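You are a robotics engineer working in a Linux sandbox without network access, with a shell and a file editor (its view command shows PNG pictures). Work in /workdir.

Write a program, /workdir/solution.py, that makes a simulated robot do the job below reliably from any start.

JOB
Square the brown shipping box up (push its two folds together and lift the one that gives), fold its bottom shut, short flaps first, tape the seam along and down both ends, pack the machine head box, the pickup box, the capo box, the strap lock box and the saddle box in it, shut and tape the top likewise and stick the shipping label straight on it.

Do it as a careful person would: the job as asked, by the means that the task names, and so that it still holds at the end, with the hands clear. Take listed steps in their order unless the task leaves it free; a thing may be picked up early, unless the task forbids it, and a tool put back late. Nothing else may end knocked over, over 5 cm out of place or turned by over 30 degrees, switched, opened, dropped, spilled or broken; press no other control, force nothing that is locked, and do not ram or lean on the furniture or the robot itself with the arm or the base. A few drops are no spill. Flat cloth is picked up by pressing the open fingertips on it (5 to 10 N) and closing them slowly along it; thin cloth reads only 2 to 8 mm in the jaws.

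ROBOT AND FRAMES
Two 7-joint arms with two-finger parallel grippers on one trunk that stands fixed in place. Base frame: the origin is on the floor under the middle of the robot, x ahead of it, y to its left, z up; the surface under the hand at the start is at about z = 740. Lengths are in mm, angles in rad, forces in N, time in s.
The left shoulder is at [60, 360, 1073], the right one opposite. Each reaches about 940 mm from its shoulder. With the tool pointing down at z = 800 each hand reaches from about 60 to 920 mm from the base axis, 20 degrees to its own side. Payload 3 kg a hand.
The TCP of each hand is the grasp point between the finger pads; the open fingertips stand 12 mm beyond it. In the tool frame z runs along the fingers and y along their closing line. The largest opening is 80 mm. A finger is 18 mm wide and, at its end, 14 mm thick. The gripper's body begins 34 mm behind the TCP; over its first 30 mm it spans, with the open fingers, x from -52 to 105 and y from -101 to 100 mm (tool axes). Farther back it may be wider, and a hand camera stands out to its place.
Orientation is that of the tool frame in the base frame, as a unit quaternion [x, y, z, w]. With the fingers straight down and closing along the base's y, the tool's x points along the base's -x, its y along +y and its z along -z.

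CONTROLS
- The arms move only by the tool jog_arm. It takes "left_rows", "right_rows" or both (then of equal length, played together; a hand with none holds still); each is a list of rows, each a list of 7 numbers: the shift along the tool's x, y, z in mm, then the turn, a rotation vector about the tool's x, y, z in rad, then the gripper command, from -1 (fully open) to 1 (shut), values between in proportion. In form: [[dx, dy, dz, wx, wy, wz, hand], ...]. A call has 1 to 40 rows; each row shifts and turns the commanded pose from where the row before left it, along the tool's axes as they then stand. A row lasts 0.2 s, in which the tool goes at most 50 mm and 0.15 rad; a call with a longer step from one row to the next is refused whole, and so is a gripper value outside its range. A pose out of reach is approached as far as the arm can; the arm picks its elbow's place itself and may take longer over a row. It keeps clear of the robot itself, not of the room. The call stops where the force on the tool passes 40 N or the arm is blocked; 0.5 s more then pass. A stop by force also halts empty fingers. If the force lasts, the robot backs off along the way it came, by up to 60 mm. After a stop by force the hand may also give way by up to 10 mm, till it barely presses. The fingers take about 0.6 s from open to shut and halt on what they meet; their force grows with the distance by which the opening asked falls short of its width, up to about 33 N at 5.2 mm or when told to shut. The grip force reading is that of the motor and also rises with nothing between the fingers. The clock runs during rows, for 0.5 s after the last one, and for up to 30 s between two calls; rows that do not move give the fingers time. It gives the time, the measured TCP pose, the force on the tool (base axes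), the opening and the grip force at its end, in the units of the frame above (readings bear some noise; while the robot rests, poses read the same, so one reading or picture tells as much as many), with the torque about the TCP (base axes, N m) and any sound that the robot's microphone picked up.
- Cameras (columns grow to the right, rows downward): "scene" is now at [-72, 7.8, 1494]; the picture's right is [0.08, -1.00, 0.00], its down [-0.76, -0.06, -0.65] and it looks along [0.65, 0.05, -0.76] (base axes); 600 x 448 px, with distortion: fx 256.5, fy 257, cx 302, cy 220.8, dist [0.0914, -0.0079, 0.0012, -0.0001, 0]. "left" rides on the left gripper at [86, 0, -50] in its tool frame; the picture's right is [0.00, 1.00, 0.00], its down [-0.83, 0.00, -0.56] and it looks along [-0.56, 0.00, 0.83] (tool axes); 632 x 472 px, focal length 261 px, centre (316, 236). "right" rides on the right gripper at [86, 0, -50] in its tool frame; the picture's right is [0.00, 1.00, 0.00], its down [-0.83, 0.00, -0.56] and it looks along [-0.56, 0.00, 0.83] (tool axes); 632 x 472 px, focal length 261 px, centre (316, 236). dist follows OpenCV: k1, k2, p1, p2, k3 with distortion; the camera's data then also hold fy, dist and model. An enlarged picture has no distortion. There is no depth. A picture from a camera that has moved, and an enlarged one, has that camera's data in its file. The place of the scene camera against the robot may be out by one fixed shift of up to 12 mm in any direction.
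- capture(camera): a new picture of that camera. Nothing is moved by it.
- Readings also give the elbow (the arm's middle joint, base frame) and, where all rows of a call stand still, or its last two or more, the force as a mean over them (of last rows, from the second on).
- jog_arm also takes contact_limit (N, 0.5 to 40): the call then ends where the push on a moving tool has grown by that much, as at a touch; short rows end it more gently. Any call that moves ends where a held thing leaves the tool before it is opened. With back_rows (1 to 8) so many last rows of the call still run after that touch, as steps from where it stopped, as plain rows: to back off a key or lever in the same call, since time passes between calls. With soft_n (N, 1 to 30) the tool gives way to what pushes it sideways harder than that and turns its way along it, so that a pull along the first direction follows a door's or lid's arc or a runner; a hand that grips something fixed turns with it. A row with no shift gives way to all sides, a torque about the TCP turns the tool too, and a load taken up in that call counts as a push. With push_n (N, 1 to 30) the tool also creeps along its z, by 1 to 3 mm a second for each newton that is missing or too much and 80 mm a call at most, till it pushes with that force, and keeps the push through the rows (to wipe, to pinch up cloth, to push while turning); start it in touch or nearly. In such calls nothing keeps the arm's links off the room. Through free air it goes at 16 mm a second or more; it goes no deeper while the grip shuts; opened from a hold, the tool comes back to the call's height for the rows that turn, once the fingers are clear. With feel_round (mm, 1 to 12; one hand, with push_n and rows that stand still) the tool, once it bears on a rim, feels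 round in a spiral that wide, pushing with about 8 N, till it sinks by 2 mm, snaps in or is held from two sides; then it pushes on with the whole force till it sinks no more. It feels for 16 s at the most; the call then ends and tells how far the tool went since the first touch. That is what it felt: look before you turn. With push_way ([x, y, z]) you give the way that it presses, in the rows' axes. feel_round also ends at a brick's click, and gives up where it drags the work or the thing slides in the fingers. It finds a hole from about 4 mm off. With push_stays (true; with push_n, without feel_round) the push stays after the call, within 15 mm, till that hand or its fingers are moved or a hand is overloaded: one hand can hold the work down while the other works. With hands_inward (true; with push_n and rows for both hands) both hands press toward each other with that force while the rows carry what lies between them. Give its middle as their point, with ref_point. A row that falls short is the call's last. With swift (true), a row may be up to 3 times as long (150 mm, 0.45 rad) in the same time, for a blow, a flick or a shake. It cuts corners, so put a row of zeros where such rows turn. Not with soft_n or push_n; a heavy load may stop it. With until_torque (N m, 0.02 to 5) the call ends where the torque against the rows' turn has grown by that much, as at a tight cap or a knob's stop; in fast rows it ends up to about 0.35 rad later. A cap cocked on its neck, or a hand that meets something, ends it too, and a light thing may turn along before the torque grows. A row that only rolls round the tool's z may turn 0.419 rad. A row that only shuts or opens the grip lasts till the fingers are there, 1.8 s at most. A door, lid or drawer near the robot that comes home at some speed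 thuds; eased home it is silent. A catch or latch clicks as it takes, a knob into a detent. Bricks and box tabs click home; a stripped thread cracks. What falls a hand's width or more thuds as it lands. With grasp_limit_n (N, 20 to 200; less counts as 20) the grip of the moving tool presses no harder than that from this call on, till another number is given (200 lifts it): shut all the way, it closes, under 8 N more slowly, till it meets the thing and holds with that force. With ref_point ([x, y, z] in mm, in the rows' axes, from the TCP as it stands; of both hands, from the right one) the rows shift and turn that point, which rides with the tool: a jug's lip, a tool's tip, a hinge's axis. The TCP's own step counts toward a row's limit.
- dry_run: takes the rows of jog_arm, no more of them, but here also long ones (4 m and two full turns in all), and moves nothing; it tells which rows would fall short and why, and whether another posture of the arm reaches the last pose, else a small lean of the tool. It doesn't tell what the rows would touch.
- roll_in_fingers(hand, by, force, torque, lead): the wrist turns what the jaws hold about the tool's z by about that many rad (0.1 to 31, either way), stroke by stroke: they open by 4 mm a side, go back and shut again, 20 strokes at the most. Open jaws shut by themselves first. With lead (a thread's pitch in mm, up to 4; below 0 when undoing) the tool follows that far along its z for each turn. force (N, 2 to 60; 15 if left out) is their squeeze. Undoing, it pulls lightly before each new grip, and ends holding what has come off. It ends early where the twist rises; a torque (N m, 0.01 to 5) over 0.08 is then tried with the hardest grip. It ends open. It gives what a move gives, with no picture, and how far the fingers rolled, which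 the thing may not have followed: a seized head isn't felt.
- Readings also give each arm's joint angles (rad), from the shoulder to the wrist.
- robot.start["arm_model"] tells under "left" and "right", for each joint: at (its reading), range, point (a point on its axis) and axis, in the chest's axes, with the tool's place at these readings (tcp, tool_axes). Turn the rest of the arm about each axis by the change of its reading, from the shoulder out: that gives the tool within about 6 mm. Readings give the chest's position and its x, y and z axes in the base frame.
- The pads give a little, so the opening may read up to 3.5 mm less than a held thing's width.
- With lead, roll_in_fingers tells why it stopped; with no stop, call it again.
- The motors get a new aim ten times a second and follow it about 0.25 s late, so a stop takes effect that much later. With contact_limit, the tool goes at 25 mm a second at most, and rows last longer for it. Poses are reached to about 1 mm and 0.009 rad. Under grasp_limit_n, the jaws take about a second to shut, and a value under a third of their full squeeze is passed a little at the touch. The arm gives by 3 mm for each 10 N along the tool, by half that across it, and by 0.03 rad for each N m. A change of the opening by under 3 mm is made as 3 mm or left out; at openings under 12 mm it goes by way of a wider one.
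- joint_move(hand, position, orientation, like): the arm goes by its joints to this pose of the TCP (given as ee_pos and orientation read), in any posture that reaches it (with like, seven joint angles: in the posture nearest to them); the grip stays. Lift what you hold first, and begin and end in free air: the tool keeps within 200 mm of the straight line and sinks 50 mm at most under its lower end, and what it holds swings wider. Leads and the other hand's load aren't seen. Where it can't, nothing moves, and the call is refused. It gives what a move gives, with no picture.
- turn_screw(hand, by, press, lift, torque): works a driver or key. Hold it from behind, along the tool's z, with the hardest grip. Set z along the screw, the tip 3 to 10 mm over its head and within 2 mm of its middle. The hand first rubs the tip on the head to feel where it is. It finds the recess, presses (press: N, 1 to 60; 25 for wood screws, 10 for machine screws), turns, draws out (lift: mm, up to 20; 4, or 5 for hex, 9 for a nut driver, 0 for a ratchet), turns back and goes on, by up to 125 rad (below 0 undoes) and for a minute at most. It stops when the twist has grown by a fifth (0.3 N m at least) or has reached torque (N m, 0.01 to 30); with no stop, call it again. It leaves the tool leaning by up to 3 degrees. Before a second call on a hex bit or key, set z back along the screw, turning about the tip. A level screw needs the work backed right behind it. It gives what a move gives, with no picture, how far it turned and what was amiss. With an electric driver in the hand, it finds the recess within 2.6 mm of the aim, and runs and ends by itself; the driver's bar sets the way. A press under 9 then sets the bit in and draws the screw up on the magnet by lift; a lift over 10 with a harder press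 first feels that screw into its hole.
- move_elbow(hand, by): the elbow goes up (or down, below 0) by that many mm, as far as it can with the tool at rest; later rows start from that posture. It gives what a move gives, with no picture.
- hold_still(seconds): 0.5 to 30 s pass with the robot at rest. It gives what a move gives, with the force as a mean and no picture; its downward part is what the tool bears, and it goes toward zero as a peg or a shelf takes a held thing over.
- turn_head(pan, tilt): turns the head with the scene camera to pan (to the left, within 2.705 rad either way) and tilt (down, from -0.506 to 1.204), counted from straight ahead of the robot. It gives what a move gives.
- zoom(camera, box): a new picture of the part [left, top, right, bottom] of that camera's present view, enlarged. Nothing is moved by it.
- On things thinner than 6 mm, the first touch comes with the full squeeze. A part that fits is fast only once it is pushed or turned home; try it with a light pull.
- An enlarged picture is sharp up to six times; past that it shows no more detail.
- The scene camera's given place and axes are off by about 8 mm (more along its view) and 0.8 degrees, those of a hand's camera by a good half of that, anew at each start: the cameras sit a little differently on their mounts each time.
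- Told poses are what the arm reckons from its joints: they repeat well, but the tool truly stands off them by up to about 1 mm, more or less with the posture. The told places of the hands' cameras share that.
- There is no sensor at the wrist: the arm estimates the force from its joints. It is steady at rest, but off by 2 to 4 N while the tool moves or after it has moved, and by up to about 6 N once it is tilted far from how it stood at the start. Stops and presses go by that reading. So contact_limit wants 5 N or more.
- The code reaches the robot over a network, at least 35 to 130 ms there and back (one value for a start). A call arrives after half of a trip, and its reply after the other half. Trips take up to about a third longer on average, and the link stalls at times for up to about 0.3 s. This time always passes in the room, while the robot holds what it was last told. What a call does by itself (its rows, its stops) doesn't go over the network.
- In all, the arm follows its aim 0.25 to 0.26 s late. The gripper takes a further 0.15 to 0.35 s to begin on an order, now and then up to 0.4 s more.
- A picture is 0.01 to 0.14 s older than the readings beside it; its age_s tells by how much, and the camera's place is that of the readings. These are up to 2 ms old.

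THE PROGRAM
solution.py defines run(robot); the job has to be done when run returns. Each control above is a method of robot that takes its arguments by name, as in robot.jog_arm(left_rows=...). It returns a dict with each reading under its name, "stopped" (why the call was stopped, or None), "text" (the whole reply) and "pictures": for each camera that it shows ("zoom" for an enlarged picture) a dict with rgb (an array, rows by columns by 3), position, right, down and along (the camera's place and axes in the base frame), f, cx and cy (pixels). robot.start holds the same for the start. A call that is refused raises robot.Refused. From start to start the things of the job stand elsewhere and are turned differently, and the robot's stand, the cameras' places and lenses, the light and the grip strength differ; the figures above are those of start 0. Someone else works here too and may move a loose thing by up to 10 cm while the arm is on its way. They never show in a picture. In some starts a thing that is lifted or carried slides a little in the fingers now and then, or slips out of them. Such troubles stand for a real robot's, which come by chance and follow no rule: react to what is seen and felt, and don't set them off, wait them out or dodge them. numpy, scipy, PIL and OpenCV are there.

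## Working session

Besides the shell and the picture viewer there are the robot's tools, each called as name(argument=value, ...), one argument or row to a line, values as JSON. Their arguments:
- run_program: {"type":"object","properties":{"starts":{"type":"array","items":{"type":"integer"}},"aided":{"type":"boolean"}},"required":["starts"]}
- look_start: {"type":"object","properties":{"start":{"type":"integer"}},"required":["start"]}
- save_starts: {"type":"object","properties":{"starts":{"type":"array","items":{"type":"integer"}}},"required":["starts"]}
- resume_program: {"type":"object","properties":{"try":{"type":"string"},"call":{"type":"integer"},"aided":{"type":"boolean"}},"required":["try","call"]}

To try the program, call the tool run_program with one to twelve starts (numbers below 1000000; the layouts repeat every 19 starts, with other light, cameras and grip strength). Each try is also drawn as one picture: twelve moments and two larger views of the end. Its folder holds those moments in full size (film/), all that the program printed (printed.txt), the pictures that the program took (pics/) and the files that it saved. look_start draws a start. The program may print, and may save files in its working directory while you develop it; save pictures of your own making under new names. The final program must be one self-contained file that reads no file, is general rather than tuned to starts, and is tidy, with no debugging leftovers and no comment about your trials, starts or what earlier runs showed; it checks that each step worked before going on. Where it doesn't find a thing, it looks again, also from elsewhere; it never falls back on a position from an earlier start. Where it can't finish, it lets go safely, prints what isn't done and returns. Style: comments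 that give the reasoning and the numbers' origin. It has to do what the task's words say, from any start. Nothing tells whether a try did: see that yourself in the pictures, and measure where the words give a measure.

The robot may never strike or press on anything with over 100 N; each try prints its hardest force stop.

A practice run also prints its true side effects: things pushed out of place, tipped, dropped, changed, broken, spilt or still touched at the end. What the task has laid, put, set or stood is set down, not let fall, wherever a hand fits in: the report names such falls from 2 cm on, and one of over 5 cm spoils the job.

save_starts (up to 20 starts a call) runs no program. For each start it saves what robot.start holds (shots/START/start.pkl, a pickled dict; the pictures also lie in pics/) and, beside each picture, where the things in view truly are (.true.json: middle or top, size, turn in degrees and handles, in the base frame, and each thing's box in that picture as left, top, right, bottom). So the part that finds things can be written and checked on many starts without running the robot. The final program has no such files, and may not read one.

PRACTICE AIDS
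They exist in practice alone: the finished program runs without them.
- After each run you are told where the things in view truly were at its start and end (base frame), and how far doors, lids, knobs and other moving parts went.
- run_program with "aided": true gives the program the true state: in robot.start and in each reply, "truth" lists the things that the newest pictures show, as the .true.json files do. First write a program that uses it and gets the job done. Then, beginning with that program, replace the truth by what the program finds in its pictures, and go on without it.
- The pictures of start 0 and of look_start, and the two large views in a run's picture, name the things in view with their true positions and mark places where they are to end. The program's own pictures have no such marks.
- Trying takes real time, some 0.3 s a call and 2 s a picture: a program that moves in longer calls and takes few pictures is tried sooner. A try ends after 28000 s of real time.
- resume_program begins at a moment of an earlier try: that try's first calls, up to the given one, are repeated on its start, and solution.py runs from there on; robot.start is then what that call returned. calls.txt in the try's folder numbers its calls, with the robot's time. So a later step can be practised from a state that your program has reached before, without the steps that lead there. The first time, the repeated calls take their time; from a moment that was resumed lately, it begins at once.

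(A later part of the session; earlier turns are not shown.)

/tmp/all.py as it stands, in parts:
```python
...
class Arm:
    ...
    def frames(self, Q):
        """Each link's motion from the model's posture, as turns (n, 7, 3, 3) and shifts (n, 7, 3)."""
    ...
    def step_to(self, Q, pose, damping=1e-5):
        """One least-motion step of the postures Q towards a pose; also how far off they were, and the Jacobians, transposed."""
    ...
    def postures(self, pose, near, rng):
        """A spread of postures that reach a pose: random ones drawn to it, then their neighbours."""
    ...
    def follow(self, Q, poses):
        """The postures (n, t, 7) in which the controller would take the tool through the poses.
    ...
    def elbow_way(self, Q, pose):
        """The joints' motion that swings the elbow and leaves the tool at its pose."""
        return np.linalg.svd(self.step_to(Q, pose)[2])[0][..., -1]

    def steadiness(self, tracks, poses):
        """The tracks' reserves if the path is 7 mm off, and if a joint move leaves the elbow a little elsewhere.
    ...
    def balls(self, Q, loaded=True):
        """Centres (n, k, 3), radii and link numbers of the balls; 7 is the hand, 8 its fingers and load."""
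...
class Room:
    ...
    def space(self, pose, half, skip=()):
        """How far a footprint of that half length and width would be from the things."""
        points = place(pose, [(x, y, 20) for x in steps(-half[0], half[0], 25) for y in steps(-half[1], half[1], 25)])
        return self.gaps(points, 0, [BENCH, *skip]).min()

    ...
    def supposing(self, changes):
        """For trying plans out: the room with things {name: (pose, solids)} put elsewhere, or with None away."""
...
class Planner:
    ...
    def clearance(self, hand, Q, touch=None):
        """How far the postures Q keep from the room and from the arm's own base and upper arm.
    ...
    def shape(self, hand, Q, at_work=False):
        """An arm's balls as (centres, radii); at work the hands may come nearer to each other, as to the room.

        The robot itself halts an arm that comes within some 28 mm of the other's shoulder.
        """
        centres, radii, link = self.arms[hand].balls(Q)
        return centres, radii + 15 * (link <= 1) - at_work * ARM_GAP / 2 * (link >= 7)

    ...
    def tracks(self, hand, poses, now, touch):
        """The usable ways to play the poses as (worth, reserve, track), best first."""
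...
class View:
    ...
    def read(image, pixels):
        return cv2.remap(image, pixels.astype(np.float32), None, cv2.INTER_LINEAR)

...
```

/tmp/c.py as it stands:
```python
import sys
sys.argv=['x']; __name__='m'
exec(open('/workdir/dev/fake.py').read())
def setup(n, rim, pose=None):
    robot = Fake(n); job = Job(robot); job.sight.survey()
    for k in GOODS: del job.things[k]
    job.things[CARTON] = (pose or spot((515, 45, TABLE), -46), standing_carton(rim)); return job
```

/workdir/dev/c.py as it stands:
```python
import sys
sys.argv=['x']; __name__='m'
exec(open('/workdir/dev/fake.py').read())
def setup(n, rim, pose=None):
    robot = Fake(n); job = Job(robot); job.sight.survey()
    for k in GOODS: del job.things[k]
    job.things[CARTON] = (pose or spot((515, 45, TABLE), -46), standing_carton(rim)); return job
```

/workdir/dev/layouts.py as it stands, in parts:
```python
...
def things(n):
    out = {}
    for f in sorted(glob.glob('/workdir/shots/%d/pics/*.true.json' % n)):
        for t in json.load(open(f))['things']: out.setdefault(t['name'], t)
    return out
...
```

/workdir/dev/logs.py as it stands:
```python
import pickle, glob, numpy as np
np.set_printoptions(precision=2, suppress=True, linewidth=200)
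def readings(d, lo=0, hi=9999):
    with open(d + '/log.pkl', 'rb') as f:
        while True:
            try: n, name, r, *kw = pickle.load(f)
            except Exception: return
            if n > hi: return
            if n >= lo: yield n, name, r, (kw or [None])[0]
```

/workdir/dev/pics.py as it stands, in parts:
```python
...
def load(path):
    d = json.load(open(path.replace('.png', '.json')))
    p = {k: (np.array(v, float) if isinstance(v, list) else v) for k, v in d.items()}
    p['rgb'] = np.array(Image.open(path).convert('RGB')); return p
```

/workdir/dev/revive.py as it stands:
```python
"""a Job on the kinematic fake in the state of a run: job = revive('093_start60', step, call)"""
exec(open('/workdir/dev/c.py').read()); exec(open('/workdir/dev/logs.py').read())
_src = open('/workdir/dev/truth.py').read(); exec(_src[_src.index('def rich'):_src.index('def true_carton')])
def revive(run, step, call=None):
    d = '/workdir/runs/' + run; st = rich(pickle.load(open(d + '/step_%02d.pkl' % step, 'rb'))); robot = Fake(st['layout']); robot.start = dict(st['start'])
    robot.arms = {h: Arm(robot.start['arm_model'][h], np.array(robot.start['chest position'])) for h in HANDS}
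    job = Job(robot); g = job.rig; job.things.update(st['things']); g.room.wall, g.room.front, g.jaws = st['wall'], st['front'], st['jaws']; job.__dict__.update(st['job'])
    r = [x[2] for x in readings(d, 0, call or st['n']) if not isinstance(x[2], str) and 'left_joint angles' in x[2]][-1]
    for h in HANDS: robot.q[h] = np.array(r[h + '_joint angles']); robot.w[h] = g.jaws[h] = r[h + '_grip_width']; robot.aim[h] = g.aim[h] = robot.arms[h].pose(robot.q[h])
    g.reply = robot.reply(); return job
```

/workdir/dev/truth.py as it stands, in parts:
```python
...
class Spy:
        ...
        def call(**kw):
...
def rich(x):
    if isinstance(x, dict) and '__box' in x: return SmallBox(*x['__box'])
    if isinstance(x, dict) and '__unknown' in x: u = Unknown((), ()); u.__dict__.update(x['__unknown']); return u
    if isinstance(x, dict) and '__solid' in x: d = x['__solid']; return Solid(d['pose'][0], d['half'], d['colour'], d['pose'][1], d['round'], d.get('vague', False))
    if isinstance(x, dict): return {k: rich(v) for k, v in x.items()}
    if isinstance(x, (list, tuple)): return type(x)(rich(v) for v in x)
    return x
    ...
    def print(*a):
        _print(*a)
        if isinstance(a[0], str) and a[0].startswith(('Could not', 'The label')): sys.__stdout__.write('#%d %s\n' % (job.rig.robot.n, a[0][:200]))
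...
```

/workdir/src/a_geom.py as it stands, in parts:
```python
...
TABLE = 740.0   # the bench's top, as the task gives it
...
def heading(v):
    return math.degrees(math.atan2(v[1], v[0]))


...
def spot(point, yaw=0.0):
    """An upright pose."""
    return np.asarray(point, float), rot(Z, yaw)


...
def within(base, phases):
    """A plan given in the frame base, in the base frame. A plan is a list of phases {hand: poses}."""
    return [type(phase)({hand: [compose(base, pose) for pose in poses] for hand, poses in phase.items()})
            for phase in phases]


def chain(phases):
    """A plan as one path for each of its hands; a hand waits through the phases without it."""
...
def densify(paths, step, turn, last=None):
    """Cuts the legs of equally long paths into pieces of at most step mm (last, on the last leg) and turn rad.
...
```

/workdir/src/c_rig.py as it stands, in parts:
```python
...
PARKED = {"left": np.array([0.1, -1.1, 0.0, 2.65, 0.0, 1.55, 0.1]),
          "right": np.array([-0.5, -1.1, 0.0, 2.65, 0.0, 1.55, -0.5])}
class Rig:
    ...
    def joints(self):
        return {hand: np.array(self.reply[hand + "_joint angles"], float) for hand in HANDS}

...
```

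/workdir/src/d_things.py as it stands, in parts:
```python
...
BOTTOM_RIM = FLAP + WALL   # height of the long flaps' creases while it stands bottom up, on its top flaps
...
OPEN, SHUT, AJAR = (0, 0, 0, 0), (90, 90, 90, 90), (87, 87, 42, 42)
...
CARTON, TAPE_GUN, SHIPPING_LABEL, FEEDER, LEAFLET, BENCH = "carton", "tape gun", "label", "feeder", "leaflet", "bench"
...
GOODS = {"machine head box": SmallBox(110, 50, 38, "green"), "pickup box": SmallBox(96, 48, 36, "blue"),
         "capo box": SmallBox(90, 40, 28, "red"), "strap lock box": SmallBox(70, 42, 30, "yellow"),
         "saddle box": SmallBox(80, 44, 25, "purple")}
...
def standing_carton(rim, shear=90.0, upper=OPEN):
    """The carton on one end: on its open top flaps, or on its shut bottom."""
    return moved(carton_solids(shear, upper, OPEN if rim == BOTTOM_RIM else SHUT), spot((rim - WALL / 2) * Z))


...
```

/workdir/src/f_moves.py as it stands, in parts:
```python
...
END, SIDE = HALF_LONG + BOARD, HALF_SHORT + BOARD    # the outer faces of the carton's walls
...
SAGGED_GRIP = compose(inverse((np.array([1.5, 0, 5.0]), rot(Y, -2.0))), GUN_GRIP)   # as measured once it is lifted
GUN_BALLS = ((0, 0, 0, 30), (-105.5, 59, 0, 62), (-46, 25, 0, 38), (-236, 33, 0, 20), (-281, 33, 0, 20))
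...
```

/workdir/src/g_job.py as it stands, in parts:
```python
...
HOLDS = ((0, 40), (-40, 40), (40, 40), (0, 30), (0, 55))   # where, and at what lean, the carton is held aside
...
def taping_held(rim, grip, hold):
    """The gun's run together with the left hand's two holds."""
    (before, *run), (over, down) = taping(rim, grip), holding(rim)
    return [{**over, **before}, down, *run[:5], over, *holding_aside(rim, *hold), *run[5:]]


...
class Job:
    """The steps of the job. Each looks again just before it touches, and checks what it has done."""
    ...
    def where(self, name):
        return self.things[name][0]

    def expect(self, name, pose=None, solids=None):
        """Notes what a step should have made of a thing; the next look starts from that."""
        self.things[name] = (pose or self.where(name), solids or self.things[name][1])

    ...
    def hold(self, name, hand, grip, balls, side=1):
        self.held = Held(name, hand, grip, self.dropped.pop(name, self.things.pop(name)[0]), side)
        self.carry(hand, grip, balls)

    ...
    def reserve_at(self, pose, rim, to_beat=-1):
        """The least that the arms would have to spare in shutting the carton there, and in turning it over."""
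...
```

```bash
cd /workdir && cat > /tmp/a.py <<'E'
exec(open('dev/revive.py').read())
import numpy as np, time
np.set_printoptions(precision=2, suppress=True, linewidth=200)
job = revive('103_start95', 6, 195); rig = job.rig
job.hold(TAPE_GUN,'right',SAGGED_GRIP,GUN_BALLS)
ph = within(job.where(CARTON), taping_held(BOTTOM_RIM, SAGGED_GRIP, HOLDS[0]))
arm = rig.planner.arms['right']; now = rig.joints()['right'][None]
poses = densify({'right':[ph[0]['right'][0]]*2+chain(ph)['right']},30,0.12)[0]['right']
print(len(poses))
for sgn in (-1,1):
    Q = now.copy(); way = arm.elbow_way(Q,poses[0])*sgn
    for k in range(14):
        for _ in range(5): Q,off,_ = arm.step_to(Q,poses[0])
        tr,res = arm.follow(Q,poses)
        turns, shifts = arm.frames(Q); el=(turns[:, 2] @ arm.points[3] + shifts[:, 2])[0]
        per=[arm.follow(tr[:,i],poses[i:i+2])[1][0] for i in range(len(poses))]
        print(sgn,k,Q[0],el,'res %.2f'%res[0],'at',int(np.argmin(per)),tr[0,int(np.argmin(per))])
        w = arm.elbow_way(Q,poses[0]); way = w*np.sign((w*way).sum()); Q = Q+0.1*way
E
python3 /tmp/a.py
```

```text
52
-1 0 [-0.98  1.51  1.45  1.93 -1.15  0.25  0.1 ] [ 303.41 -577.54 1082.34] res -5.90 at 13 [-0.92  0.79  1.34  2.   -1.76 -0.06  0.95]
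-1 1 [-0.99  1.56  1.47  1.92 -1.22  0.29  0.13] [ 302.86 -578.33 1069.3 ] res 0.42 at 2 [-0.99  1.56  1.47  1.92 -1.22  0.29  0.13]
-1 2 [-0.99  1.61  1.5   1.91 -1.28  0.33  0.15] [ 302.1  -578.49 1055.41] res -0.00 at 2 [-0.99  1.61  1.5   1.91 -1.28  0.33  0.15]
-1 3 [-0.99  1.66  1.53  1.91 -1.34  0.38  0.18] [ 301.16 -577.87 1040.84] res -0.45 at 0 [-0.99  1.66  1.53  1.91 -1.34  0.38  0.18]
-1 4 [-0.99  1.72  1.56  1.9  -1.4   0.43  0.19] [ 300.04 -576.36 1025.78] res -0.92 at 2 [-0.99  1.72  1.56  1.9  -1.4   0.43  0.19]
-1 5 [-0.99  1.78  1.59  1.9  -1.45  0.48  0.2 ] [ 298.75 -573.87 1010.4 ] res -1.40 at 0 [-0.99  1.78  1.59  1.9  -1.45  0.48  0.2 ]
-1 6 [-0.99  1.84  1.63  1.9  -1.51  0.53  0.21] [ 297.34 -570.32  994.91] res -1.90 at 2 [-0.99  1.84  1.63  1.9  -1.51  0.53  0.21]
-1 7 [-0.98  1.9   1.66  1.9  -1.55  0.58  0.21] [ 295.8  -565.7   979.48] res -2.40 at 2 [-0.98  1.9   1.66  1.9  -1.55  0.58  0.21]
-1 8 [-0.98  1.96  1.7   1.9  -1.6   0.63  0.21] [ 294.17 -560.    964.26] res -2.90 at 0 [-0.98  1.96  1.7   1.9  -1.6   0.63  0.21]
-1 9 [-0.97  2.02  1.74  1.9  -1.64  0.69  0.21] [ 292.46 -553.25  949.4 ] res -3.40 at 1 [-0.97  2.02  1.74  1.9  -1.64  0.69  0.21]
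-1 10 [-0.95  2.08  1.78  1.9  -1.69  0.74  0.2 ] [ 290.69 -545.5   935.05] res -3.91 at 5 [-0.97  2.08  1.75  1.97 -1.76  0.72  0.29]
-1 11 [-0.94  2.14  1.82  1.9  -1.73  0.79  0.19] [ 288.89 -536.82  921.32] res -4.47 at 5 [-0.95  2.14  1.79  1.98 -1.8   0.78  0.28]
-1 12 [-0.92  2.19  1.87  1.9  -1.77  0.84  0.18] [ 287.06 -527.3   908.34] res -5.02 at 5 [-0.94  2.21  1.83  1.98 -1.84  0.83  0.27]
-1 13 [-0.9   2.25  1.92  1.91 -1.8   0.89  0.17] [ 285.23 -517.08  896.2 ] res -5.56 at 5 [-0.92  2.27  1.87  1.98 -1.87  0.88  0.25]
1 0 [-0.98  1.51  1.45  1.93 -1.15  0.25  0.1 ] [ 303.41 -577.54 1082.34] res -5.90 at 13 [-0.92  0.79  1.34  2.   -1.76 -0.06  0.95]
1 1 [-0.98  1.47  1.43  1.94 -1.08  0.22  0.06] [ 303.78 -576.27 1094.44] res -23.07 at 12 [-0.93  0.83  1.33  2.07 -1.32 -0.09  0.54]
1 2 [-0.97  1.43  1.41  1.95 -1.01  0.19  0.02] [ 303.97 -574.67 1105.53] res -8.70 at 42 [ 1.11  0.95  0.49  1.74  0.93 -1.49 -1.99]
1 3 [-0.97  1.39  1.39  1.96 -0.94  0.16 -0.03] [ 303.99 -572.86 1115.63] res -8.76 at 42 [ 1.1   0.95  0.51  1.73  0.92 -1.5  -2.  ]
1 4 [-0.97  1.36  1.38  1.97 -0.86  0.14 -0.08] [ 303.89 -570.93 1124.81] res -8.80 at 42 [ 1.09  0.96  0.52  1.73  0.92 -1.5  -2.  ]
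1 5 [-0.96  1.33  1.37  1.98 -0.78  0.12 -0.13] [ 303.68 -568.95 1133.14] res -8.84 at 42 [ 1.08  0.96  0.53  1.73  0.91 -1.51 -2.01]
1 6 [-0.96  1.3   1.37  1.99 -0.71  0.1  -0.19] [ 303.39 -566.95 1140.74] res -8.87 at 42 [ 1.08  0.96  0.54  1.73  0.91 -1.51 -2.01]
1 7 [-0.96  1.28  1.36  2.   -0.63  0.09 -0.24] [ 303.05 -564.96 1147.7 ] res -8.89 at 42 [ 1.07  0.97  0.54  1.73  0.9  -1.52 -2.01]
1 8 [-0.95  1.26  1.36  2.01 -0.55  0.08 -0.3 ] [ 302.65 -562.97 1154.13] res -8.91 at 42 [ 1.07  0.97  0.55  1.73  0.9  -1.52 -2.02]
1 9 [-0.95  1.24  1.36  2.02 -0.48  0.07 -0.36] [ 302.23 -560.99 1160.1 ] res -8.93 at 42 [ 1.07  0.97  0.55  1.73  0.9  -1.52 -2.02]
1 10 [-0.95  1.22  1.36  2.02 -0.4   0.06 -0.42] [ 301.79 -559.01 1165.69] res -8.95 at 42 [ 1.06  0.97  0.56  1.73  0.9  -1.52 -2.02]
1 11 [-0.95  1.2   1.36  2.03 -0.32  0.05 -0.48] [ 301.35 -557.01 1170.97] res -8.96 at 42 [ 1.06  0.97  0.56  1.73  0.89 -1.52 -2.02]
1 12 [-0.94  1.19  1.36  2.03 -0.25  0.05 -0.54] [ 300.9  -554.98 1176.01] res -8.97 at 42 [ 1.06  0.97  0.56  1.73  0.89 -1.53 -2.02]
1 13 [-0.94  1.17  1.37  2.04 -0.17  0.04 -0.6 ] [ 300.45 -552.91 1180.85] res -8.99 at 42 [ 1.05  0.98  0.57  1.73  0.89 -1.53 -2.03]
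```

```bash
cd /workdir && cat > /tmp/a.py <<'E'
exec(open('dev/revive.py').read())
import numpy as np, time, glob, re
np.set_printoptions(precision=2, suppress=True, linewidth=200)
for d in sorted(glob.glob('runs/10[0-3]_start*')):
    tr=open(d+'/trace.txt').read()
    for step in (6,15):
        m=re.search(r'== step %d at call(.*?)(== step|\Z)'%step,tr,re.S)
        if not m: continue
        k=re.search(r'#(\d+) move\(chain\(\[over, down\]\), step=12',m.group(1))
        if not k: continue
        n=int(k.group(1))
        st = rich(pickle.load(open(d+'/step_%02d.pkl'%step,'rb'))); c=st['things'][CARTON][0]
        rs=[x for x in readings(d,n-25,n) if x[1]=='joint_move' and x[3]['hand']=='right' and not isinstance(x[2],str)]
        if not rs: continue
        print(d[5:],step,c[0][:2].round(),'%.0f'%heading(c[1][:,0]),'got',np.array(rs[-1][2]['right_joint angles']),'asked q2',[round(x[3]['like'][1],2) for x in rs[-2:]],[round(x[2]['right_joint angles'][1],2) for x in rs[-2:]])
print(st['start']['arm_model']['right']['range'])
E
python3 /tmp/a.py
```

```text
100_start82 6 [494.  41.] -43 got [-1.06  1.46  1.42  2.04 -1.28  0.18  0.25] asked q2 [1.56, 1.63] [1.49, 1.46]
100_start82 15 [515.  45.] -46 got [-0.73  1.15  0.94  1.67 -2.05 -0.37  1.3 ] asked q2 [1.16, 1.18] [1.13, 1.15]
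100_start84 6 [517.  42.] -42 got [-1.    1.52  1.45  1.95 -1.17  0.26  0.11] asked q2 [1.53, 1.56] [1.49, 1.52]
100_start84 15 [510.  54.] -46 got [-0.73  1.13  0.93  1.71 -1.94 -0.37  1.2 ] asked q2 [1.14, 1.17] [1.12, 1.13]
100_start85 6 [514.  46.] -46 got [-1.05  1.48  1.42  2.   -1.38  0.2   0.35] asked q2 [1.6, 1.75] [1.46, 1.48]
100_start85 15 [505.  49.] -46 got [-0.78  1.19  1.01  1.7  -2.14 -0.32  1.34] asked q2 [1.19, 1.21] [1.18, 1.19]
100_start86 6 [515.  44.] -44 got [-1.04  1.52  1.45  1.98 -1.34  0.24  0.28] asked q2 [1.52, 1.58] [1.45, 1.52]
100_start86 15 [512.  52.] -46 got [-0.73  1.15  0.94  1.7  -1.98 -0.37  1.23] asked q2 [1.15, 1.18] [1.13, 1.15]
100_start90 6 [519.  41.] -46 got [-1.05  1.49  1.43  2.   -1.36  0.21  0.32] asked q2 [1.52, 1.57] [1.48, 1.49]
100_start90 15 [514.  45.] -46 got [-0.75  1.18  0.98  1.64 -2.2  -0.35  1.43] asked q2 [1.17, 1.2] [1.13, 1.18]
100_start91 6 [518.  42.] -46 got [-1.06  1.55  1.46  1.99 -1.44  0.26  0.35] asked q2 [1.55, 1.61] [1.5, 1.55]
100_start91 15 [517.  40.] -48 got [-0.83  1.22  1.05  1.71 -2.23 -0.28  1.41] asked q2 [1.21, 1.23] [1.19, 1.22]
103_start92 6 [621.  43.] -56 got [-0.96  1.45  1.38  1.78 -1.53  0.16  0.57] asked q2 [1.48, 1.52] [1.45, 1.45]
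103_start92 15 [563.  45.] -55 got [-0.88  1.29  1.14  1.68 -2.39 -0.15  1.55] asked q2 [1.29, 1.27] [1.31, 1.29]
103_start93 6 [523.  49.] -42 got [-0.98  1.52  1.45  1.92 -1.19  0.26  0.12] asked q2 [1.52, 1.56] [1.47, 1.52]
103_start93 15 [509.  45.] -46 got [-0.78  1.2   1.02  1.66 -2.26 -0.33  1.46] asked q2 [1.22, 1.23] [1.2, 1.2]
103_start94 6 [593.  20.] -53 got [-1.03  1.45  1.4   1.87 -1.38  0.17  0.38] asked q2 [1.17, 1.46] [1.13, 1.45]
103_start94 15 [575.  40.] -55 got [-0.87  1.29  1.11  1.66 -2.3  -0.17  1.47] asked q2 [1.28, 1.28] [1.28, 1.29]
103_start96 6 [521.  46.] -46 got [-1.05  1.5   1.44  1.98 -1.42  0.22  0.37] asked q2 [1.51, 1.57] [1.45, 1.5]
103_start97 6 [498.  47.] -44 got [-1.06  1.49  1.43  2.03 -1.36  0.21  0.32] asked q2 [1.59, 1.65] [1.53, 1.49]
103_start97 15 [507.  49.] -46 got [-0.78  1.19  1.01  1.69 -2.17 -0.32  1.37] asked q2 [1.21, 1.22] [1.2, 1.19]
103_start98 6 [529.  55.] -41 got [-0.94  1.52  1.45  1.89 -1.17  0.27  0.11] asked q2 [1.15, 1.53] [0.87, 1.52]
103_start98 15 [513.  45.] -46 got [-0.75  1.21  1.02  1.6  -2.36 -0.34  1.57] asked q2 [1.21, 1.22] [1.19, 1.21]
103_start99 6 [497.  42.] -44 got [-1.07  1.54  1.46  2.02 -1.39  0.26  0.3 ] asked q2 [1.55, 1.6] [1.49, 1.54]
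103_start99 15 [512.  44.] -46 got [-0.74  1.18  0.98  1.63 -2.21 -0.36  1.44] asked q2 [1.18, 1.21] [1.16, 1.18]
[[-2.86234, 2.86234], [-1.72788, 1.72788], [-2.86234, 2.86234], [0.10472, 3.03687], [-2.86234, 2.86234], [-0.57596, 3.12414], [-3.64774, 2.07694]]
```

```bash
cd /workdir && cat > /tmp/a.py <<'E'
exec(open('dev/logs.py').read())
import numpy as np, glob, pickle
np.set_printoptions(precision=2, suppress=True, linewidth=200)
rng=np.array([[-2.86234, 2.86234], [-1.72788, 1.72788], [-2.86234, 2.86234], [0.10472, 3.03687], [-2.86234, 2.86234], [-0.57596, 3.12414], [-3.64774, 2.07694]])
rows=[];el=[]
for d in sorted(glob.glob('runs/10[0-3]_start*'))+sorted(glob.glob('runs/09*_start*')):
    try: R=readings(d,0,9999)
    except Exception: continue
    prev=None
    for n,name,r,kw in R:
        if isinstance(r,str): continue
        if name=='joint_move':
            h=kw['hand']; g=np.array(r[h+'_joint angles']); a=np.array(kw['like'])
            rr=rng if h=='right' else rng
            ma=np.minimum(a-rr[:,0],rr[:,1]-a); mg=np.minimum(g-rr[:,0],rr[:,1]-g)
            j=ma.argmin(); rows.append((j,ma[j],mg[j]))
        if name=='move_elbow' and prev is not None:
            h=kw['hand']; el.append((d[5:],n,round(kw['by']),round(r[h+'_elbow'][2]-prev[h+'_elbow'][2]),np.array(prev[h+'_joint angles']),np.array(r[h+'_joint angles'])))
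        if 'left_joint angles' in r: prev=r
rows=np.array(rows)
for j in range(7):
    for lo,hi in ((-1,0.1),(0.1,0.15),(0.15,0.2),(0.2,0.25),(0.25,0.3),(0.3,0.4)):
        s=rows[(rows[:,0]==j)&(rows[:,1]>=lo)&(rows[:,1]<hi)]
        if len(s): print('joint',j+1,'asked',lo,hi,'n',len(s),'got',np.percentile(s[:,2],[0,10,50,90,100]))
for e in el[-12:]: print(*e)
E
python3 /tmp/a.py
```

```text
Traceback (most recent call last):
  File "/tmp/a.py", line 10, in <module>
    for n,name,r,kw in R:
                       ^
  File "<string>", line 4, in readings
FileNotFoundError: [Errno 2] No such file or directory: 'runs/097_start73/log.pkl'
```

```bash
cd /workdir && sed -i 's/try: R=readings(d,0,9999)/try: R=list(readings(d,0,9999))/' /tmp/a.py && python3 /tmp/a.py
```

```text
joint 1 asked 0.3 0.4 n 3 got [0.36 0.37 0.38 0.4  0.41]
joint 2 asked -1 0.1 n 9 got [0.2  0.21 0.22 0.25 0.27]
joint 2 asked 0.1 0.15 n 18 got [0.17 0.18 0.19 0.21 0.27]
joint 2 asked 0.15 0.2 n 23 got [0.19 0.2  0.23 0.26 0.42]
joint 2 asked 0.2 0.25 n 29 got [0.21 0.22 0.27 0.29 0.3 ]
joint 2 asked 0.25 0.3 n 19 got [0.24 0.27 0.31 0.38 0.47]
joint 2 asked 0.3 0.4 n 64 got [0.29 0.33 0.39 0.48 0.97]
joint 3 asked 0.2 0.25 n 1 got [0.33 0.33 0.33 0.33 0.33]
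joint 3 asked 0.25 0.3 n 1 got [0.42 0.42 0.42 0.42 0.42]
joint 3 asked 0.3 0.4 n 4 got [0.39 0.4  0.41 0.44 0.45]
joint 4 asked 0.1 0.15 n 26 got [0.11 0.12 0.14 0.15 0.16]
joint 4 asked 0.15 0.2 n 62 got [0.14 0.15 0.16 0.19 0.2 ]
joint 4 asked 0.2 0.25 n 86 got [0.2  0.21 0.24 0.24 0.25]
joint 4 asked 0.25 0.3 n 128 got [0.25 0.26 0.28 0.3  0.31]
joint 4 asked 0.3 0.4 n 1072 got [0.28 0.32 0.39 0.39 0.4 ]
joint 5 asked 0.1 0.15 n 4 got [0.12 0.13 0.17 0.22 0.24]
joint 5 asked 0.15 0.2 n 4 got [0.18 0.18 0.2  0.22 0.23]
joint 5 asked 0.2 0.25 n 11 got [0.21 0.22 0.24 0.26 0.35]
joint 5 asked 0.25 0.3 n 32 got [0.25 0.25 0.28 0.3  0.34]
joint 5 asked 0.3 0.4 n 40 got [0.3  0.31 0.32 0.42 0.47]
joint 6 asked 0.1 0.15 n 5 got [0.09 0.1  0.13 0.14 0.14]
joint 6 asked 0.15 0.2 n 8 got [0.13 0.14 0.16 0.45 1.06]
joint 6 asked 0.2 0.25 n 39 got [0.17 0.18 0.21 0.24 0.24]
joint 6 asked 0.25 0.3 n 32 got [0.23 0.25 0.26 0.28 0.3 ]
joint 6 asked 0.3 0.4 n 32 got [0.29 0.3  0.35 0.39 0.41]
joint 7 asked 0.1 0.15 n 3 got [0.13 0.16 0.29 0.39 0.41]
joint 7 asked 0.15 0.2 n 3 got [0.17 0.17 0.18 0.19 0.19]
joint 7 asked 0.2 0.25 n 4 got [0.2  0.2  0.22 0.22 0.22]
joint 7 asked 0.25 0.3 n 15 got [0.24 0.25 0.28 0.33 0.36]
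joint 7 asked 0.3 0.4 n 121 got [0.29 0.31 0.34 0.39 0.44]
092_start62 208 -43 -38 [-1.    0.65  1.59  2.14 -2.29  0.2   1.58] [-1.    0.84  1.64  2.19 -2.21  0.33  1.35]
092_start63 192 -42 -37 [-1.    0.63  1.59  2.14 -2.3   0.2   1.61] [-1.    0.82  1.64  2.19 -2.21  0.34  1.37]
092_start74 225 15 13 [ 2.14 -0.66 -1.55  2.14 -2.32  0.21  1.6 ] [ 2.15 -0.58 -1.57  2.12 -2.38  0.16  1.72]
```

```bash
cd /workdir && cat > /tmp/a.py <<'E'
exec(open('dev/revive.py').read())
import numpy as np, time
np.set_printoptions(precision=2, suppress=True, linewidth=200)
job = revive('103_start95', 6, 195); rig = job.rig
arm = rig.planner.arms['right']; q0 = rig.joints()['right'][None]
def window(pose, grip=SAGGED_GRIP):
    ph = within(pose, taping_held(BOTTOM_RIM, grip, HOLDS[0]))
    poses = densify({'right':[ph[0]['right'][0]]*2+chain(ph)['right']},30,0.12)[0]['right']
    Q=q0+np.array([0,0.1,0.05,0,-0.15,0.08,0.05])
    for _ in range(15): Q,off,_=arm.step_to(Q,poses[0])
    Qs=[]
    for sgn in (-1,1):
        P=Q.copy(); way=arm.elbow_way(P,poses[0])*sgn
        for k in range(14):
            for _ in range(3): P,off,_=arm.step_to(P,poses[0])
            Qs.append(P[0]); w=arm.elbow_way(P,poses[0]); way=w*np.sign((w*way).sum()); P=P+0.05*way
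    Qs=np.array(Qs); tr,res=arm.follow(Qs,poses)
    ok=(res>-0.3)
    return ('%.2f'%Qs[ok,1].min() if ok.any() else ' -- ')
for yaw in (-38,-42,-46,-50,-54):
    print('heading',yaw)
    for y in (75,60,45,30,15):
        print('  y',y,[window(spot((x,y,TABLE),yaw)) for x in (467,491,515,539,563,587,611)])
E
python3 /tmp/a.py
```

```text
heading -38
  y 75 ['1.50', '1.53', '1.54', '1.57', '1.59', '1.61', '1.63']
  y 60 ['1.52', '1.55', '1.55', '1.58', '1.60', '1.62', ' -- ']
  y 45 ['1.56', '1.56', '1.59', '1.59', '1.61', '1.62', ' -- ']
  y 30 ['1.63', '1.60', '1.60', '1.62', '1.61', '1.63', ' -- ']
  y 15 ['1.54', '1.64', '1.64', '1.63', '1.62', ' -- ', ' -- ']
heading -42
  y 75 ['1.42', '1.42', '1.47', '1.53', '1.54', '1.55', '1.57']
  y 60 ['1.42', '1.47', '1.48', '1.52', '1.55', '1.58', '1.58']
  y 45 ['1.42', '1.49', '1.53', '1.53', '1.58', '1.58', '1.58']
  y 30 ['1.50', '1.51', '1.54', '1.55', '1.57', '1.59', '1.61']
  y 15 ['1.58', '1.58', '1.56', '1.58', '1.58', '1.60', '1.61']
heading -46
  y 75 ['1.17', '1.29', '1.38', '1.41', '1.46', '1.50', '1.54']
  y 60 ['1.26', '1.35', '1.41', '1.46', '1.47', '1.49', '1.55']
  y 45 ['1.30', '1.38', '1.41', '1.48', '1.51', '1.53', '1.56']
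  y 30 ['1.39', '1.44', '1.46', '1.47', '1.53', '1.54', '1.54']
  y 15 ['1.46', '1.42', '1.48', '1.49', '1.52', '1.57', '1.58']
heading -50
  y 75 ['1.11', '1.09', '1.04', '1.25', '1.36', '1.40', '1.45']
  y 60 ['1.10', '1.08', '1.24', '1.30', '1.39', '1.42', '1.47']
  y 45 ['1.14', '1.04', '1.25', '1.36', '1.39', '1.44', '1.48']
  y 30 ['1.08', '1.25', '1.31', '1.42', '1.42', '1.46', '1.50']
  y 15 ['1.24', '1.32', '1.37', '1.42', '1.46', '1.48', '1.51']
heading -54
  y 75 ['1.16', '1.14', '1.11', '1.09', '1.06', '1.23', '1.35']
  y 60 ['1.14', '1.12', '1.10', '1.08', '1.16', '1.28', '1.37']
  y 45 ['1.13', '1.11', '1.10', '1.07', '1.25', '1.34', '1.37']
  y 30 ['1.12', '1.11', '1.09', '1.16', '1.28', '1.37', '1.40']
  y 15 ['1.11', '1.10', '1.06', '1.26', '1.34', '1.40', '1.42']
```

```bash
cd /workdir && cat > /tmp/a.py <<'E'
exec(open('dev/revive.py').read())
import numpy as np, time, sys
np.set_printoptions(precision=2, suppress=True, linewidth=200)
job = revive(sys.argv[1], 2); rig = job.rig
orig = Job.reserve
log=[]
def res(self,*a):
    r=orig(self,*a); log.append(round(float(r),2)); return r
Job.reserve=res
for x,y,yaw in ((515,45,-42),(515,45,-46),(515,45,-50),(491,45,-43.4),(491,45,-47.4),(539,45,-48.6),(515,69,-46),(515,21,-46)):
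    log.clear(); t=time.time()
    with job.room.supposing(dict.fromkeys([g for g in GOODS])):
        job.reserve_at(spot((x,y,TABLE),yaw),BOTTOM_RIM,-10)
    print(x,y,yaw,log,'space %.0f'%job.room.space(spot((x,y,TABLE),yaw),(END,SIDE),[CARTON]),'%.0fs'%(time.time()-t))
E
python3 /tmp/a.py 103_start95 > /tmp/o1.txt & python3 /tmp/a.py 103_start98 > /tmp/o2.txt; wait; cat /tmp/o1.txt /tmp/o2.txt
```

```text
Traceback (most recent call last):
  File "/tmp/a.py", line 4, in <module>
    job = revive(sys.argv[1], 2); rig = job.rig
                 ~~~~~~~~^^^
IndexError: list index out of range
Traceback (most recent call last):
  File "/tmp/a.py", line 4, in <module>
    job = revive(sys.argv[1], 2); rig = job.rig
                 ~~~~~~~~^^^
IndexError: list index out of range
```

```bash
cd /workdir && sed -i '1i import sys; ARG=sys.argv[1]' /tmp/a.py && sed -i 's/revive(sys.argv\[1\]/revive(ARG/' /tmp/a.py && (python3 /tmp/a.py 103_start95 > /tmp/o1.txt & python3 /tmp/a.py 103_start98 > /tmp/o2.txt; wait; cat /tmp/o1.txt /tmp/o2.txt)
```

```text
515 45 -42 [1.45, 0.66, 0.49, -0.0] space 73 6s
515 45 -46 [1.49, 0.66, 0.49, 0.15] space 80 4s
515 45 -50 [1.49, 0.66, 0.49, -9.0] space 86 10s
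491 45 -43.4 [1.49, 0.32, 0.49, 0.46] space 92 5s
491 45 -47.4 [1.49, 0.32, 0.49, -0.35] space 100 10s
539 45 -48.6 [1.49, 0.66, 0.49, -0.44] space 66 11s
515 69 -46 [1.49, 0.23, 0.49, -9.0] space 64 10s
515 21 -46 [1.49, 0.66, 0.49, 0.45] space 77 5s
515 45 -42 [1.24, 0.66, 0.49, 0.21] space 43 3s
515 45 -46 [1.27, 0.66, 0.49, 0.14] space 46 7s
515 45 -50 [1.27, 0.66, 0.49, -9.0] space 50 10s
491 45 -43.4 [1.27, 0.29, 0.49, 0.46] space 68 6s
491 45 -47.4 [1.27, 0.29, 0.49, -0.16] space 71 11s
539 45 -48.6 [1.27, 0.38, 0.49, -0.42] space 25 12s
515 69 -46 [1.27, 0.21, 0.49, -9.0] space 41 10s
515 21 -46 [1.27, 0.61, 0.49, 0.41] space 39 4s
```

```bash
cd /workdir && cat > /tmp/a.py <<'E'
exec(open('dev/revive.py').read())
import numpy as np, time
np.set_printoptions(precision=2, suppress=True, linewidth=200)
job = revive('103_start95', 6, 195); rig = job.rig
for g in GOODS: job.things.pop(g,None)
job.hold(TAPE_GUN,'right',SAGGED_GRIP,GUN_BALLS)
P=rig.planner
for x,y,yaw in ((515,45,-46),(515,45,-50),(515,69,-46),(515,21,-46),(539,21,-52)):
    pose=spot((x,y,TABLE),yaw); job.expect(CARTON,pose,standing_carton(BOTTOM_RIM,upper=SHUT))
    ph = within(pose, taping_held(BOTTOM_RIM, SAGGED_GRIP, HOLDS[0]))
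    P.arms['left'].opening=80; P.arms['right'].opening=22
    phases=[{h:p[:1] for h,p in ph[0].items()},dict(ph[0]),*ph[1:]]
    dense, legs = densify({hand: [p[0]] + p for hand, p in chain(phases).items()}, 30, 0.12)
    firsts = np.cumsum([1] + [len(next(iter(phase.values()))) for phase in phases])
    cuts = [firsts[k] for k, phase in enumerate(phases) if k and isinstance(phase, Afresh)]
    spans = [slice(a, b) for a, b in zip([0, *(np.searchsorted(legs, cuts, "right") - 1)], [*np.searchsorted(legs, cuts), len(legs)])]
    print(x,y,yaw,spans)
    arm=P.arms['right']; poses=dense['right']
    Q=arm.postures(poses[0],rig.joints()['right'],P.rng); tr,res=arm.follow(Q,poses)
    for i in np.argsort(-res)[:6]:
        per=[arm.follow(tr[i:i+1,k],poses[k:k+2])[1][0] for k in range(len(poses))]; k=int(np.argmin(per))
        room=P.clearance('right',tr[i],[CARTON]); op,oe=arm.steadiness(tr[i:i+1],poses)
        print('   R',Q[i],'res %.2f'%res[i],'at',k,tr[i,k],'room %.2f at %d'%(room.min()/15-1,room.argmin()),'off',op,oe)
    for sp in spans:
        print('   L',[round(t[1],2) for t in P.tracks('left',dense['left'][sp],PARKED['left'],[CARTON])[:4]])
E
python3 /tmp/a.py
```

```text
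515 45 -46 [slice(0, np.int64(24), None), slice(np.int64(37), 72, None)]
   R [-1.05  1.51  1.44  2.   -1.41  0.22  0.36] res 0.85 at 0 [-1.05  1.51  1.44  2.   -1.41  0.22  0.36] room 8.42 at 63 off [1.8] [0.13]
   R [-0.74  1.02  1.05  1.57 -2.44 -0.41  1.84] res 0.38 at 2 [-0.74  1.02  1.05  1.57 -2.44 -0.41  1.84] room 2.79 at 63 off [1.62] [-0.27]
   R [-0.73  0.99  1.    1.59 -2.31 -0.43  1.74] res 0.24 at 4 [-0.73  0.99  1.    1.59 -2.31 -0.43  1.74] room 2.07 at 63 off [1.46] [0.08]
   R [-1.06  1.61  1.49  1.99 -1.51  0.31  0.38] res -0.00 at 1 [-1.06  1.61  1.49  1.99 -1.51  0.31  0.38] room 8.42 at 63 off [1.83] [-0.78]
   R [-0.75  1.04  1.1   1.55 -2.58 -0.4   1.96] res -0.50 at 42 [-0.98  0.38  1.59  2.11 -2.54  0.13  2.01] room 3.41 at 63 off [1.6] [-1.43]
   R [-0.73  0.52  1.06  1.99  1.58  0.4  -1.79] res -0.79 at 60 [-0.85 -1.43  1.91  1.47  2.61 -0.55 -2.46] room -2.67 at 65 off [-12.35] [-14.65]
   L [np.float64(1.5), np.float64(1.37), np.float64(1.5), np.float64(1.5)]
   L [np.float64(1.5), np.float64(1.5), np.float64(1.5), np.float64(1.5)]
515 45 -50 [slice(0, np.int64(24), None), slice(np.int64(37), 72, None)]
   R [-1.1   1.43  1.4   2.04 -1.61  0.15  0.62] res 1.08 at 5 [-1.1   1.43  1.4   2.04 -1.61  0.15  0.62] room 8.42 at 63 off [1.81] [0.48]
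   R [ 2.26 -1.02 -2.    1.74 -2.37 -0.28  1.73] res 0.63 at 46 [ 2.1  -0.2  -1.26  2.23 -2.15  0.44  1.71] room 1.63 at 63 off [1.44] [0.09]
   R [-0.88  1.02  1.14  1.74 -2.37 -0.28  1.73] res 0.63 at 46 [-1.04  0.2   1.88  2.23 -2.15  0.44  1.71] room 1.63 at 63 off [1.44] [0.09]
   R [-1.12  1.55  1.45  2.04 -1.68  0.25  0.6 ] res 0.51 at 0 [-1.12  1.55  1.45  2.04 -1.68  0.25  0.6 ] room 8.42 at 63 off [1.84] [-0.32]
   R [-0.88  1.04  1.17  1.72 -2.49 -0.28  1.86] res 0.23 at 18 [-1.05  0.47  1.58  2.1  -2.46  0.13  1.91] room 2.36 at 63 off [1.61] [-0.7]
   R [-1.06  1.27  1.31  2.04 -1.49  0.01  0.61] res -0.02 at 5 [-1.06  1.27  1.31  2.04 -1.49  0.01  0.61] room 8.42 at 63 off [1.61] [-30.01]
   L [np.float64(1.5), np.float64(1.39), np.float64(1.5), np.float64(1.5)]
   L [np.float64(1.5), np.float64(1.5), np.float64(1.5), np.float64(1.5)]
515 69 -46 [slice(0, np.int64(24), None), slice(np.int64(37), 72, None)]
   R [-1.    1.55  1.45  1.96 -1.53  0.25  0.47] res 0.52 at 4 [-1.    1.55  1.45  1.96 -1.53  0.25  0.47] room 8.42 at 63 off [1.84] [-0.26]
   R [ 2.44 -1.02 -2.08  1.57 -2.43 -0.37  1.85] res -0.58 at 45 [ 2.29 -0.13 -1.5   2.14 -2.29  0.27  1.87] room 0.67 at 63 off [-6.1] [-8.64]
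   R [-0.72  1.04  1.1   1.55 -2.56 -0.36  1.96] res -0.79 at 45 [-0.84  0.02  1.6   2.11 -2.36  0.2   2.03] room -0.89 at 63 off [-6.92] [-7.35]
   R [-1.94 -0.58  2.02  2.03  2.09  1.09 -1.57] res -1.75 at 60 [-0.97 -1.34  2.08  1.35  2.36 -0.67 -2.34] room -1.26 at 66 off [1.65] [-5.97]
   R [-0.7   1.    1.02  1.59 -2.32 -0.38  1.75] res -1.83 at 47 [-0.74  0.12  1.63  2.17 -2.15  0.4   1.72] room 8.42 at 63 off [-5.99] [-0.63]
   R [ 1.26  0.65 -1.2   2.03  2.14  1.16 -1.54] res -2.77 at 60 [ 2.07  1.19 -0.81  1.4   1.98 -0.79 -2.14] room -1.00 at 69 off [1.43] [-132.97]
   L [np.float64(1.5), np.float64(1.5), np.float64(1.5), np.float64(1.03)]
   L [np.float64(1.5), np.float64(1.5), np.float64(1.5), np.float64(1.5)]
515 21 -46 [slice(0, np.int64(24), None), slice(np.int64(37), 72, None)]
   R [-0.78  1.03  1.07  1.55 -2.51 -0.44  1.89] res 0.10 at 3 [-0.78  1.03  1.07  1.55 -2.51 -0.44  1.89] room 4.44 at 58 off [1.7] [-0.55]
   R [-1.12  1.6   1.48  2.02 -1.42  0.31  0.3 ] res 0.09 at 0 [-1.12  1.6   1.48  2.02 -1.42  0.31  0.3 ] room 8.42 at 63 off [1.79] [-0.66]
   R [-0.77  1.    1.02  1.57 -2.41 -0.46  1.81] res -0.00 at 1 [-0.77  1.    1.02  1.57 -2.41 -0.46  1.81] room 4.21 at 63 off [1.67] [-0.15]
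   R [ 2.35 -1.04 -2.05  1.55 -2.58 -0.44  1.95] res -0.17 at 41 [ 2.08 -0.5  -1.54  2.11 -2.58  0.07  1.97] room 4.43 at 58 off [1.71] [-1.08]
   R [-0.73  0.47  0.99  2.01  1.58  0.48 -1.77] res -0.41 at 60 [-0.78 -1.39  1.94  1.63  2.47 -0.5  -2.31] room -3.70 at 65 off [1.48] [-0.68]
   R [ 2.37 -0.5  -2.09  2.01  1.55  0.45 -1.77] res -0.57 at 60 [ 2.35  1.36 -1.16  1.65  2.36 -0.52 -2.22] room -3.62 at 65 off [1.51] [-13.76]
   L [np.float64(1.5), np.float64(1.5), np.float64(1.5), np.float64(1.5)]
   L [np.float64(1.5), np.float64(1.5), np.float64(1.5), np.float64(1.5)]
539 21 -52 [slice(0, np.int64(24), None), slice(np.int64(37), 72, None)]
   R [-1.14  1.5   1.43  2.02 -1.58  0.21  0.54] res 0.93 at 1 [-1.14  1.5   1.43  2.02 -1.58  0.21  0.54] room 8.42 at 63 off [1.83] [0.13]
   R [-0.89  1.02  1.11  1.68 -2.41 -0.32  1.79] res 0.44 at 45 [-1.12  0.21  1.84  2.2  -2.24  0.35  1.78] room 2.25 at 63 off [1.5] [-0.02]
   R [ 2.26 -1.01 -2.05  1.69 -2.32 -0.33  1.71] res 0.40 at 48 [ 2.16 -0.1  -1.28  2.21 -2.07  0.49  1.66] room 1.65 at 63 off [1.2] [-28.45]
   R [-1.12  1.37  1.36  2.02 -1.47  0.1   0.52] res 0.37 at 10 [-1.08  1.17  1.36  2.05 -1.67  0.01  0.91] room 8.42 at 63 off [1.72] [-6.92]
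   R [-0.86  0.96  1.02  1.74 -2.07 -0.36  1.49] res 0.35 at 50 [-0.53  0.23  1.57  2.2  -2.01  0.74  1.49] room 8.42 at 63 off [1.51] [-84.61]
   R [-0.84  0.93  0.98  1.77 -1.97 -0.38  1.41] res 0.29 at 11 [-0.99  0.86  1.23  1.96 -1.88 -0.19  1.3 ] room 8.42 at 63 off [1.68] [-0.53]
   L [np.float64(1.5), np.float64(1.5), np.float64(1.5), np.float64(1.5)]
   L [np.float64(1.5), np.float64(1.5), np.float64(1.5), np.float64(1.5)]
```

```bash
cd /workdir && cat > /tmp/a.py <<'E'
exec(open('dev/revive.py').read())
import numpy as np, time
np.set_printoptions(precision=2, suppress=True, linewidth=200)
job = revive('103_start95', 6, 195); rig = job.rig
for g in GOODS: job.things.pop(g,None)
job.hold(TAPE_GUN,'right',SAGGED_GRIP,GUN_BALLS)
P=rig.planner
for x,y,yaw in ((515,45,-46),(515,45,-50),(515,69,-46),(539,45,-50)):
  for hold in HOLDS[:3]:
    pose=spot((x,y,TABLE),yaw); job.expect(CARTON,pose,standing_carton(BOTTOM_RIM,upper=SHUT))
    ph = within(pose, taping_held(BOTTOM_RIM, SAGGED_GRIP, hold))
    P.arms['left'].opening=80; P.arms['right'].opening=22
    phases=[{h:p[:1] for h,p in ph[0].items()},dict(ph[0]),*ph[1:]]
    dense, legs = densify({hand: [p[0]] + p for hand, p in chain(phases).items()}, 30, 0.12)
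    firsts = np.cumsum([1] + [len(next(iter(phase.values()))) for phase in phases])
    cuts = [firsts[k] for k, phase in enumerate(phases) if k and isinstance(phase, Afresh)]
    spans = [slice(a, b) for a, b in zip([0, *(np.searchsorted(legs, cuts, "right") - 1)], [*np.searchsorted(legs, cuts), len(legs)])]
    R=P.tracks('right',dense['right'],rig.joints()['right'],[CARTON])
    print(x,y,yaw,hold)
    for sp in spans:
      L=P.tracks('left',dense['left'][sp],PARKED['left'],[CARTON])
      for w,r,tr in R[:2]:
        c,rad=P.shape('right',tr,True); lk=P.arms['right'].balls(tr[:1])[2]; best=None
        for wl,rl,tl in L:
            cl,radl=P.shape('left',tl,True); lkl=P.arms['left'].balls(tl[:1])[2]
            D=np.linalg.norm(cl[:,:,None]-c[sp][:,None],axis=-1)-radl[:,None]-rad
            k,i,j=np.unravel_index(D.argmin(),D.shape); v=min(D.min()/15-1,rl)
            if best is None or v>best[0]: best=(v,D.min(),k+sp.start,lkl[i],i,lk[j],j,rl,tl[0])
        if sp.start: print('    R %.2f'%r,tr[0],'best %.2f gap %.0f at %d Llink %d(%d) Rlink %d(%d) rl %.2f'%best[:8],best[8])
E
python3 /tmp/a.py
```

```text
515 45 -46 (0, 40)
    R 0.85 [-1.05  1.51  1.44  2.   -1.41  0.22  0.36] best -0.29 gap 11 at 46 Llink 4(10) Rlink 8(44) rl 1.50 [ 0.58  0.41 -0.39  1.74  0.7   1.52 -2.4 ]
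    R 0.24 [-0.73  0.99  1.    1.59 -2.31 -0.43  1.74] best -1.13 gap -2 at 63 Llink 1(3) Rlink 4(11) rl 1.50 [ 0.43  0.39 -0.21  1.74  0.65  1.49 -2.37]
515 45 -46 (-40, 40)
    R 0.49 [-1.06  1.55  1.46  1.99 -1.46  0.26  0.38] best -0.05 gap 14 at 47 Llink 4(10) Rlink 8(44) rl 1.50 [ 0.64  0.31 -0.47  1.88  0.68  1.5  -2.45]
    R 0.39 [-0.74  1.02  1.05  1.57 -2.45 -0.41  1.85] best -0.25 gap 11 at 54 Llink 2(6) Rlink 4(11) rl 1.50 [ 0.64  0.31 -0.47  1.88  0.68  1.5  -2.45]
515 45 -46 (40, 40)
    R 0.71 [-1.05  1.48  1.42  2.   -1.38  0.19  0.35] best -0.89 gap 2 at 60 Llink 1(3) Rlink 5(15) rl 1.50 [ 0.35  0.49 -0.09  1.59  0.63  1.5  -2.3 ]
    R 0.29 [-0.73  1.    1.02  1.58 -2.35 -0.42  1.77] best -1.46 gap -7 at 63 Llink 1(3) Rlink 4(11) rl 1.50 [ 0.35  0.49 -0.09  1.59  0.63  1.5  -2.3 ]
515 45 -50 (0, 40)
    R 0.79 [-1.09  1.38  1.37  2.04 -1.58  0.11  0.63] best -1.42 gap -6 at 54 Llink 2(6) Rlink 4(11) rl 1.50 [ 0.56  0.45 -0.36  1.67  0.68  1.57 -2.43]
    R 0.81 [-1.11  1.51  1.44  2.04 -1.66  0.22  0.61] best -1.19 gap -3 at 60 Llink 1(3) Rlink 5(15) rl 1.50 [ 0.56  0.45 -0.36  1.67  0.68  1.57 -2.43]
515 45 -50 (-40, 40)
    R 0.72 [-1.09  1.37  1.37  2.03 -1.57  0.1   0.63] best -0.98 gap 0 at 60 Llink 1(3) Rlink 5(15) rl 1.50 [ 0.62  0.36 -0.45  1.81  0.66  1.55 -2.49]
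    R 0.59 [-0.87  0.96  1.06  1.83 -1.98 -0.32  1.37] best -0.98 gap 0 at 60 Llink 1(3) Rlink 5(15) rl 1.50 [ 0.62  0.36 -0.45  1.81  0.66  1.55 -2.49]
515 45 -50 (40, 40)
    R 1.09 [-1.1   1.43  1.4   2.04 -1.61  0.15  0.62] best -1.74 gap -11 at 60 Llink 1(3) Rlink 5(15) rl 1.50 [ 0.43  0.53 -0.18  1.52  0.64  1.57 -2.35]
    R 0.62 [-0.88  1.02  1.14  1.74 -2.35 -0.28  1.72] best -2.17 gap -18 at 59 Llink 1(3) Rlink 5(15) rl 1.50 [ 0.33  0.53 -0.05  1.52  0.59  1.54 -2.32]
515 69 -46 (0, 40)
    R 0.70 [-0.99  1.44  1.4   1.97 -1.44  0.16  0.45] best -1.33 gap -5 at 60 Llink 1(3) Rlink 5(15) rl 1.50 [ 0.57  0.39 -0.42  1.76  0.69  1.54 -2.44]
    R 0.27 [-0.68  0.97  0.97  1.62 -2.18 -0.4   1.64] best -1.33 gap -5 at 60 Llink 1(3) Rlink 5(15) rl 1.50 [ 0.57  0.39 -0.42  1.76  0.69  1.54 -2.44]
515 69 -46 (-40, 40)
    R 0.72 [-0.99  1.45  1.4   1.97 -1.44  0.16  0.45] best -0.81 gap 3 at 60 Llink 1(4) Rlink 5(15) rl 1.17 [-2.44 -0.32  2.56  1.89  0.68  1.53 -2.5 ]
    R -0.00 [-1.01  1.61  1.49  1.96 -1.58  0.3   0.47] best -0.81 gap 3 at 60 Llink 1(4) Rlink 5(15) rl 1.17 [-2.44 -0.32  2.56  1.89  0.68  1.53 -2.5 ]
515 69 -46 (40, 40)
    R 0.69 [-1.    1.52  1.44  1.96 -1.52  0.23  0.46] best -1.54 gap -8 at 60 Llink 1(3) Rlink 5(15) rl 1.50 [ 0.52  0.49 -0.34  1.61  0.7   1.56 -2.38]
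    R 0.23 [-0.66  0.93  0.91  1.64 -2.06 -0.43  1.55] best -1.95 gap -14 at 53 Llink 2(6) Rlink 4(11) rl 1.50 [ 0.52  0.49 -0.34  1.61  0.7   1.56 -2.38]
539 45 -50 (0, 40)
    R 0.63 [-0.76  0.96  0.98  1.66 -2.12 -0.38  1.57] best -1.26 gap -4 at 60 Llink 1(3) Rlink 5(15) rl 1.50 [ 0.3   0.49 -0.06  1.57  0.57  1.55 -2.36]
    R 0.38 [-1.07  1.56  1.46  1.97 -1.6   0.26  0.52] best -1.26 gap -4 at 60 Llink 1(3) Rlink 5(15) rl 1.50 [ 0.3   0.49 -0.06  1.57  0.57  1.55 -2.36]
539 45 -50 (-40, 40)
    R 1.00 [-1.06  1.49  1.42  1.97 -1.54  0.2   0.52] best -0.75 gap 4 at 60 Llink 1(3) Rlink 5(15) rl 1.50 [ 0.42  0.41 -0.24  1.71  0.61  1.55 -2.45]
    R -0.00 [-1.07  1.61  1.49  1.97 -1.63  0.3   0.51] best -0.73 gap 4 at 46 Llink 4(10) Rlink 8(44) rl 1.50 [ 0.56  0.43 -0.41  1.71  0.66  1.58 -2.48]
539 45 -50 (40, 40)
    R 1.06 [-1.06  1.48  1.42  1.97 -1.54  0.19  0.52] best -1.23 gap -3 at 54 Llink 2(6) Rlink 4(11) rl 1.50 [ 0.33  0.61 -0.07  1.39  0.6   1.6  -2.31]
    R 0.20 [-1.04  1.38  1.36  1.97 -1.44  0.1   0.5 ] best -1.49 gap -7 at 54 Llink 2(6) Rlink 4(11) rl 1.50 [ 0.33  0.61 -0.07  1.39  0.6   1.6  -2.31]
```

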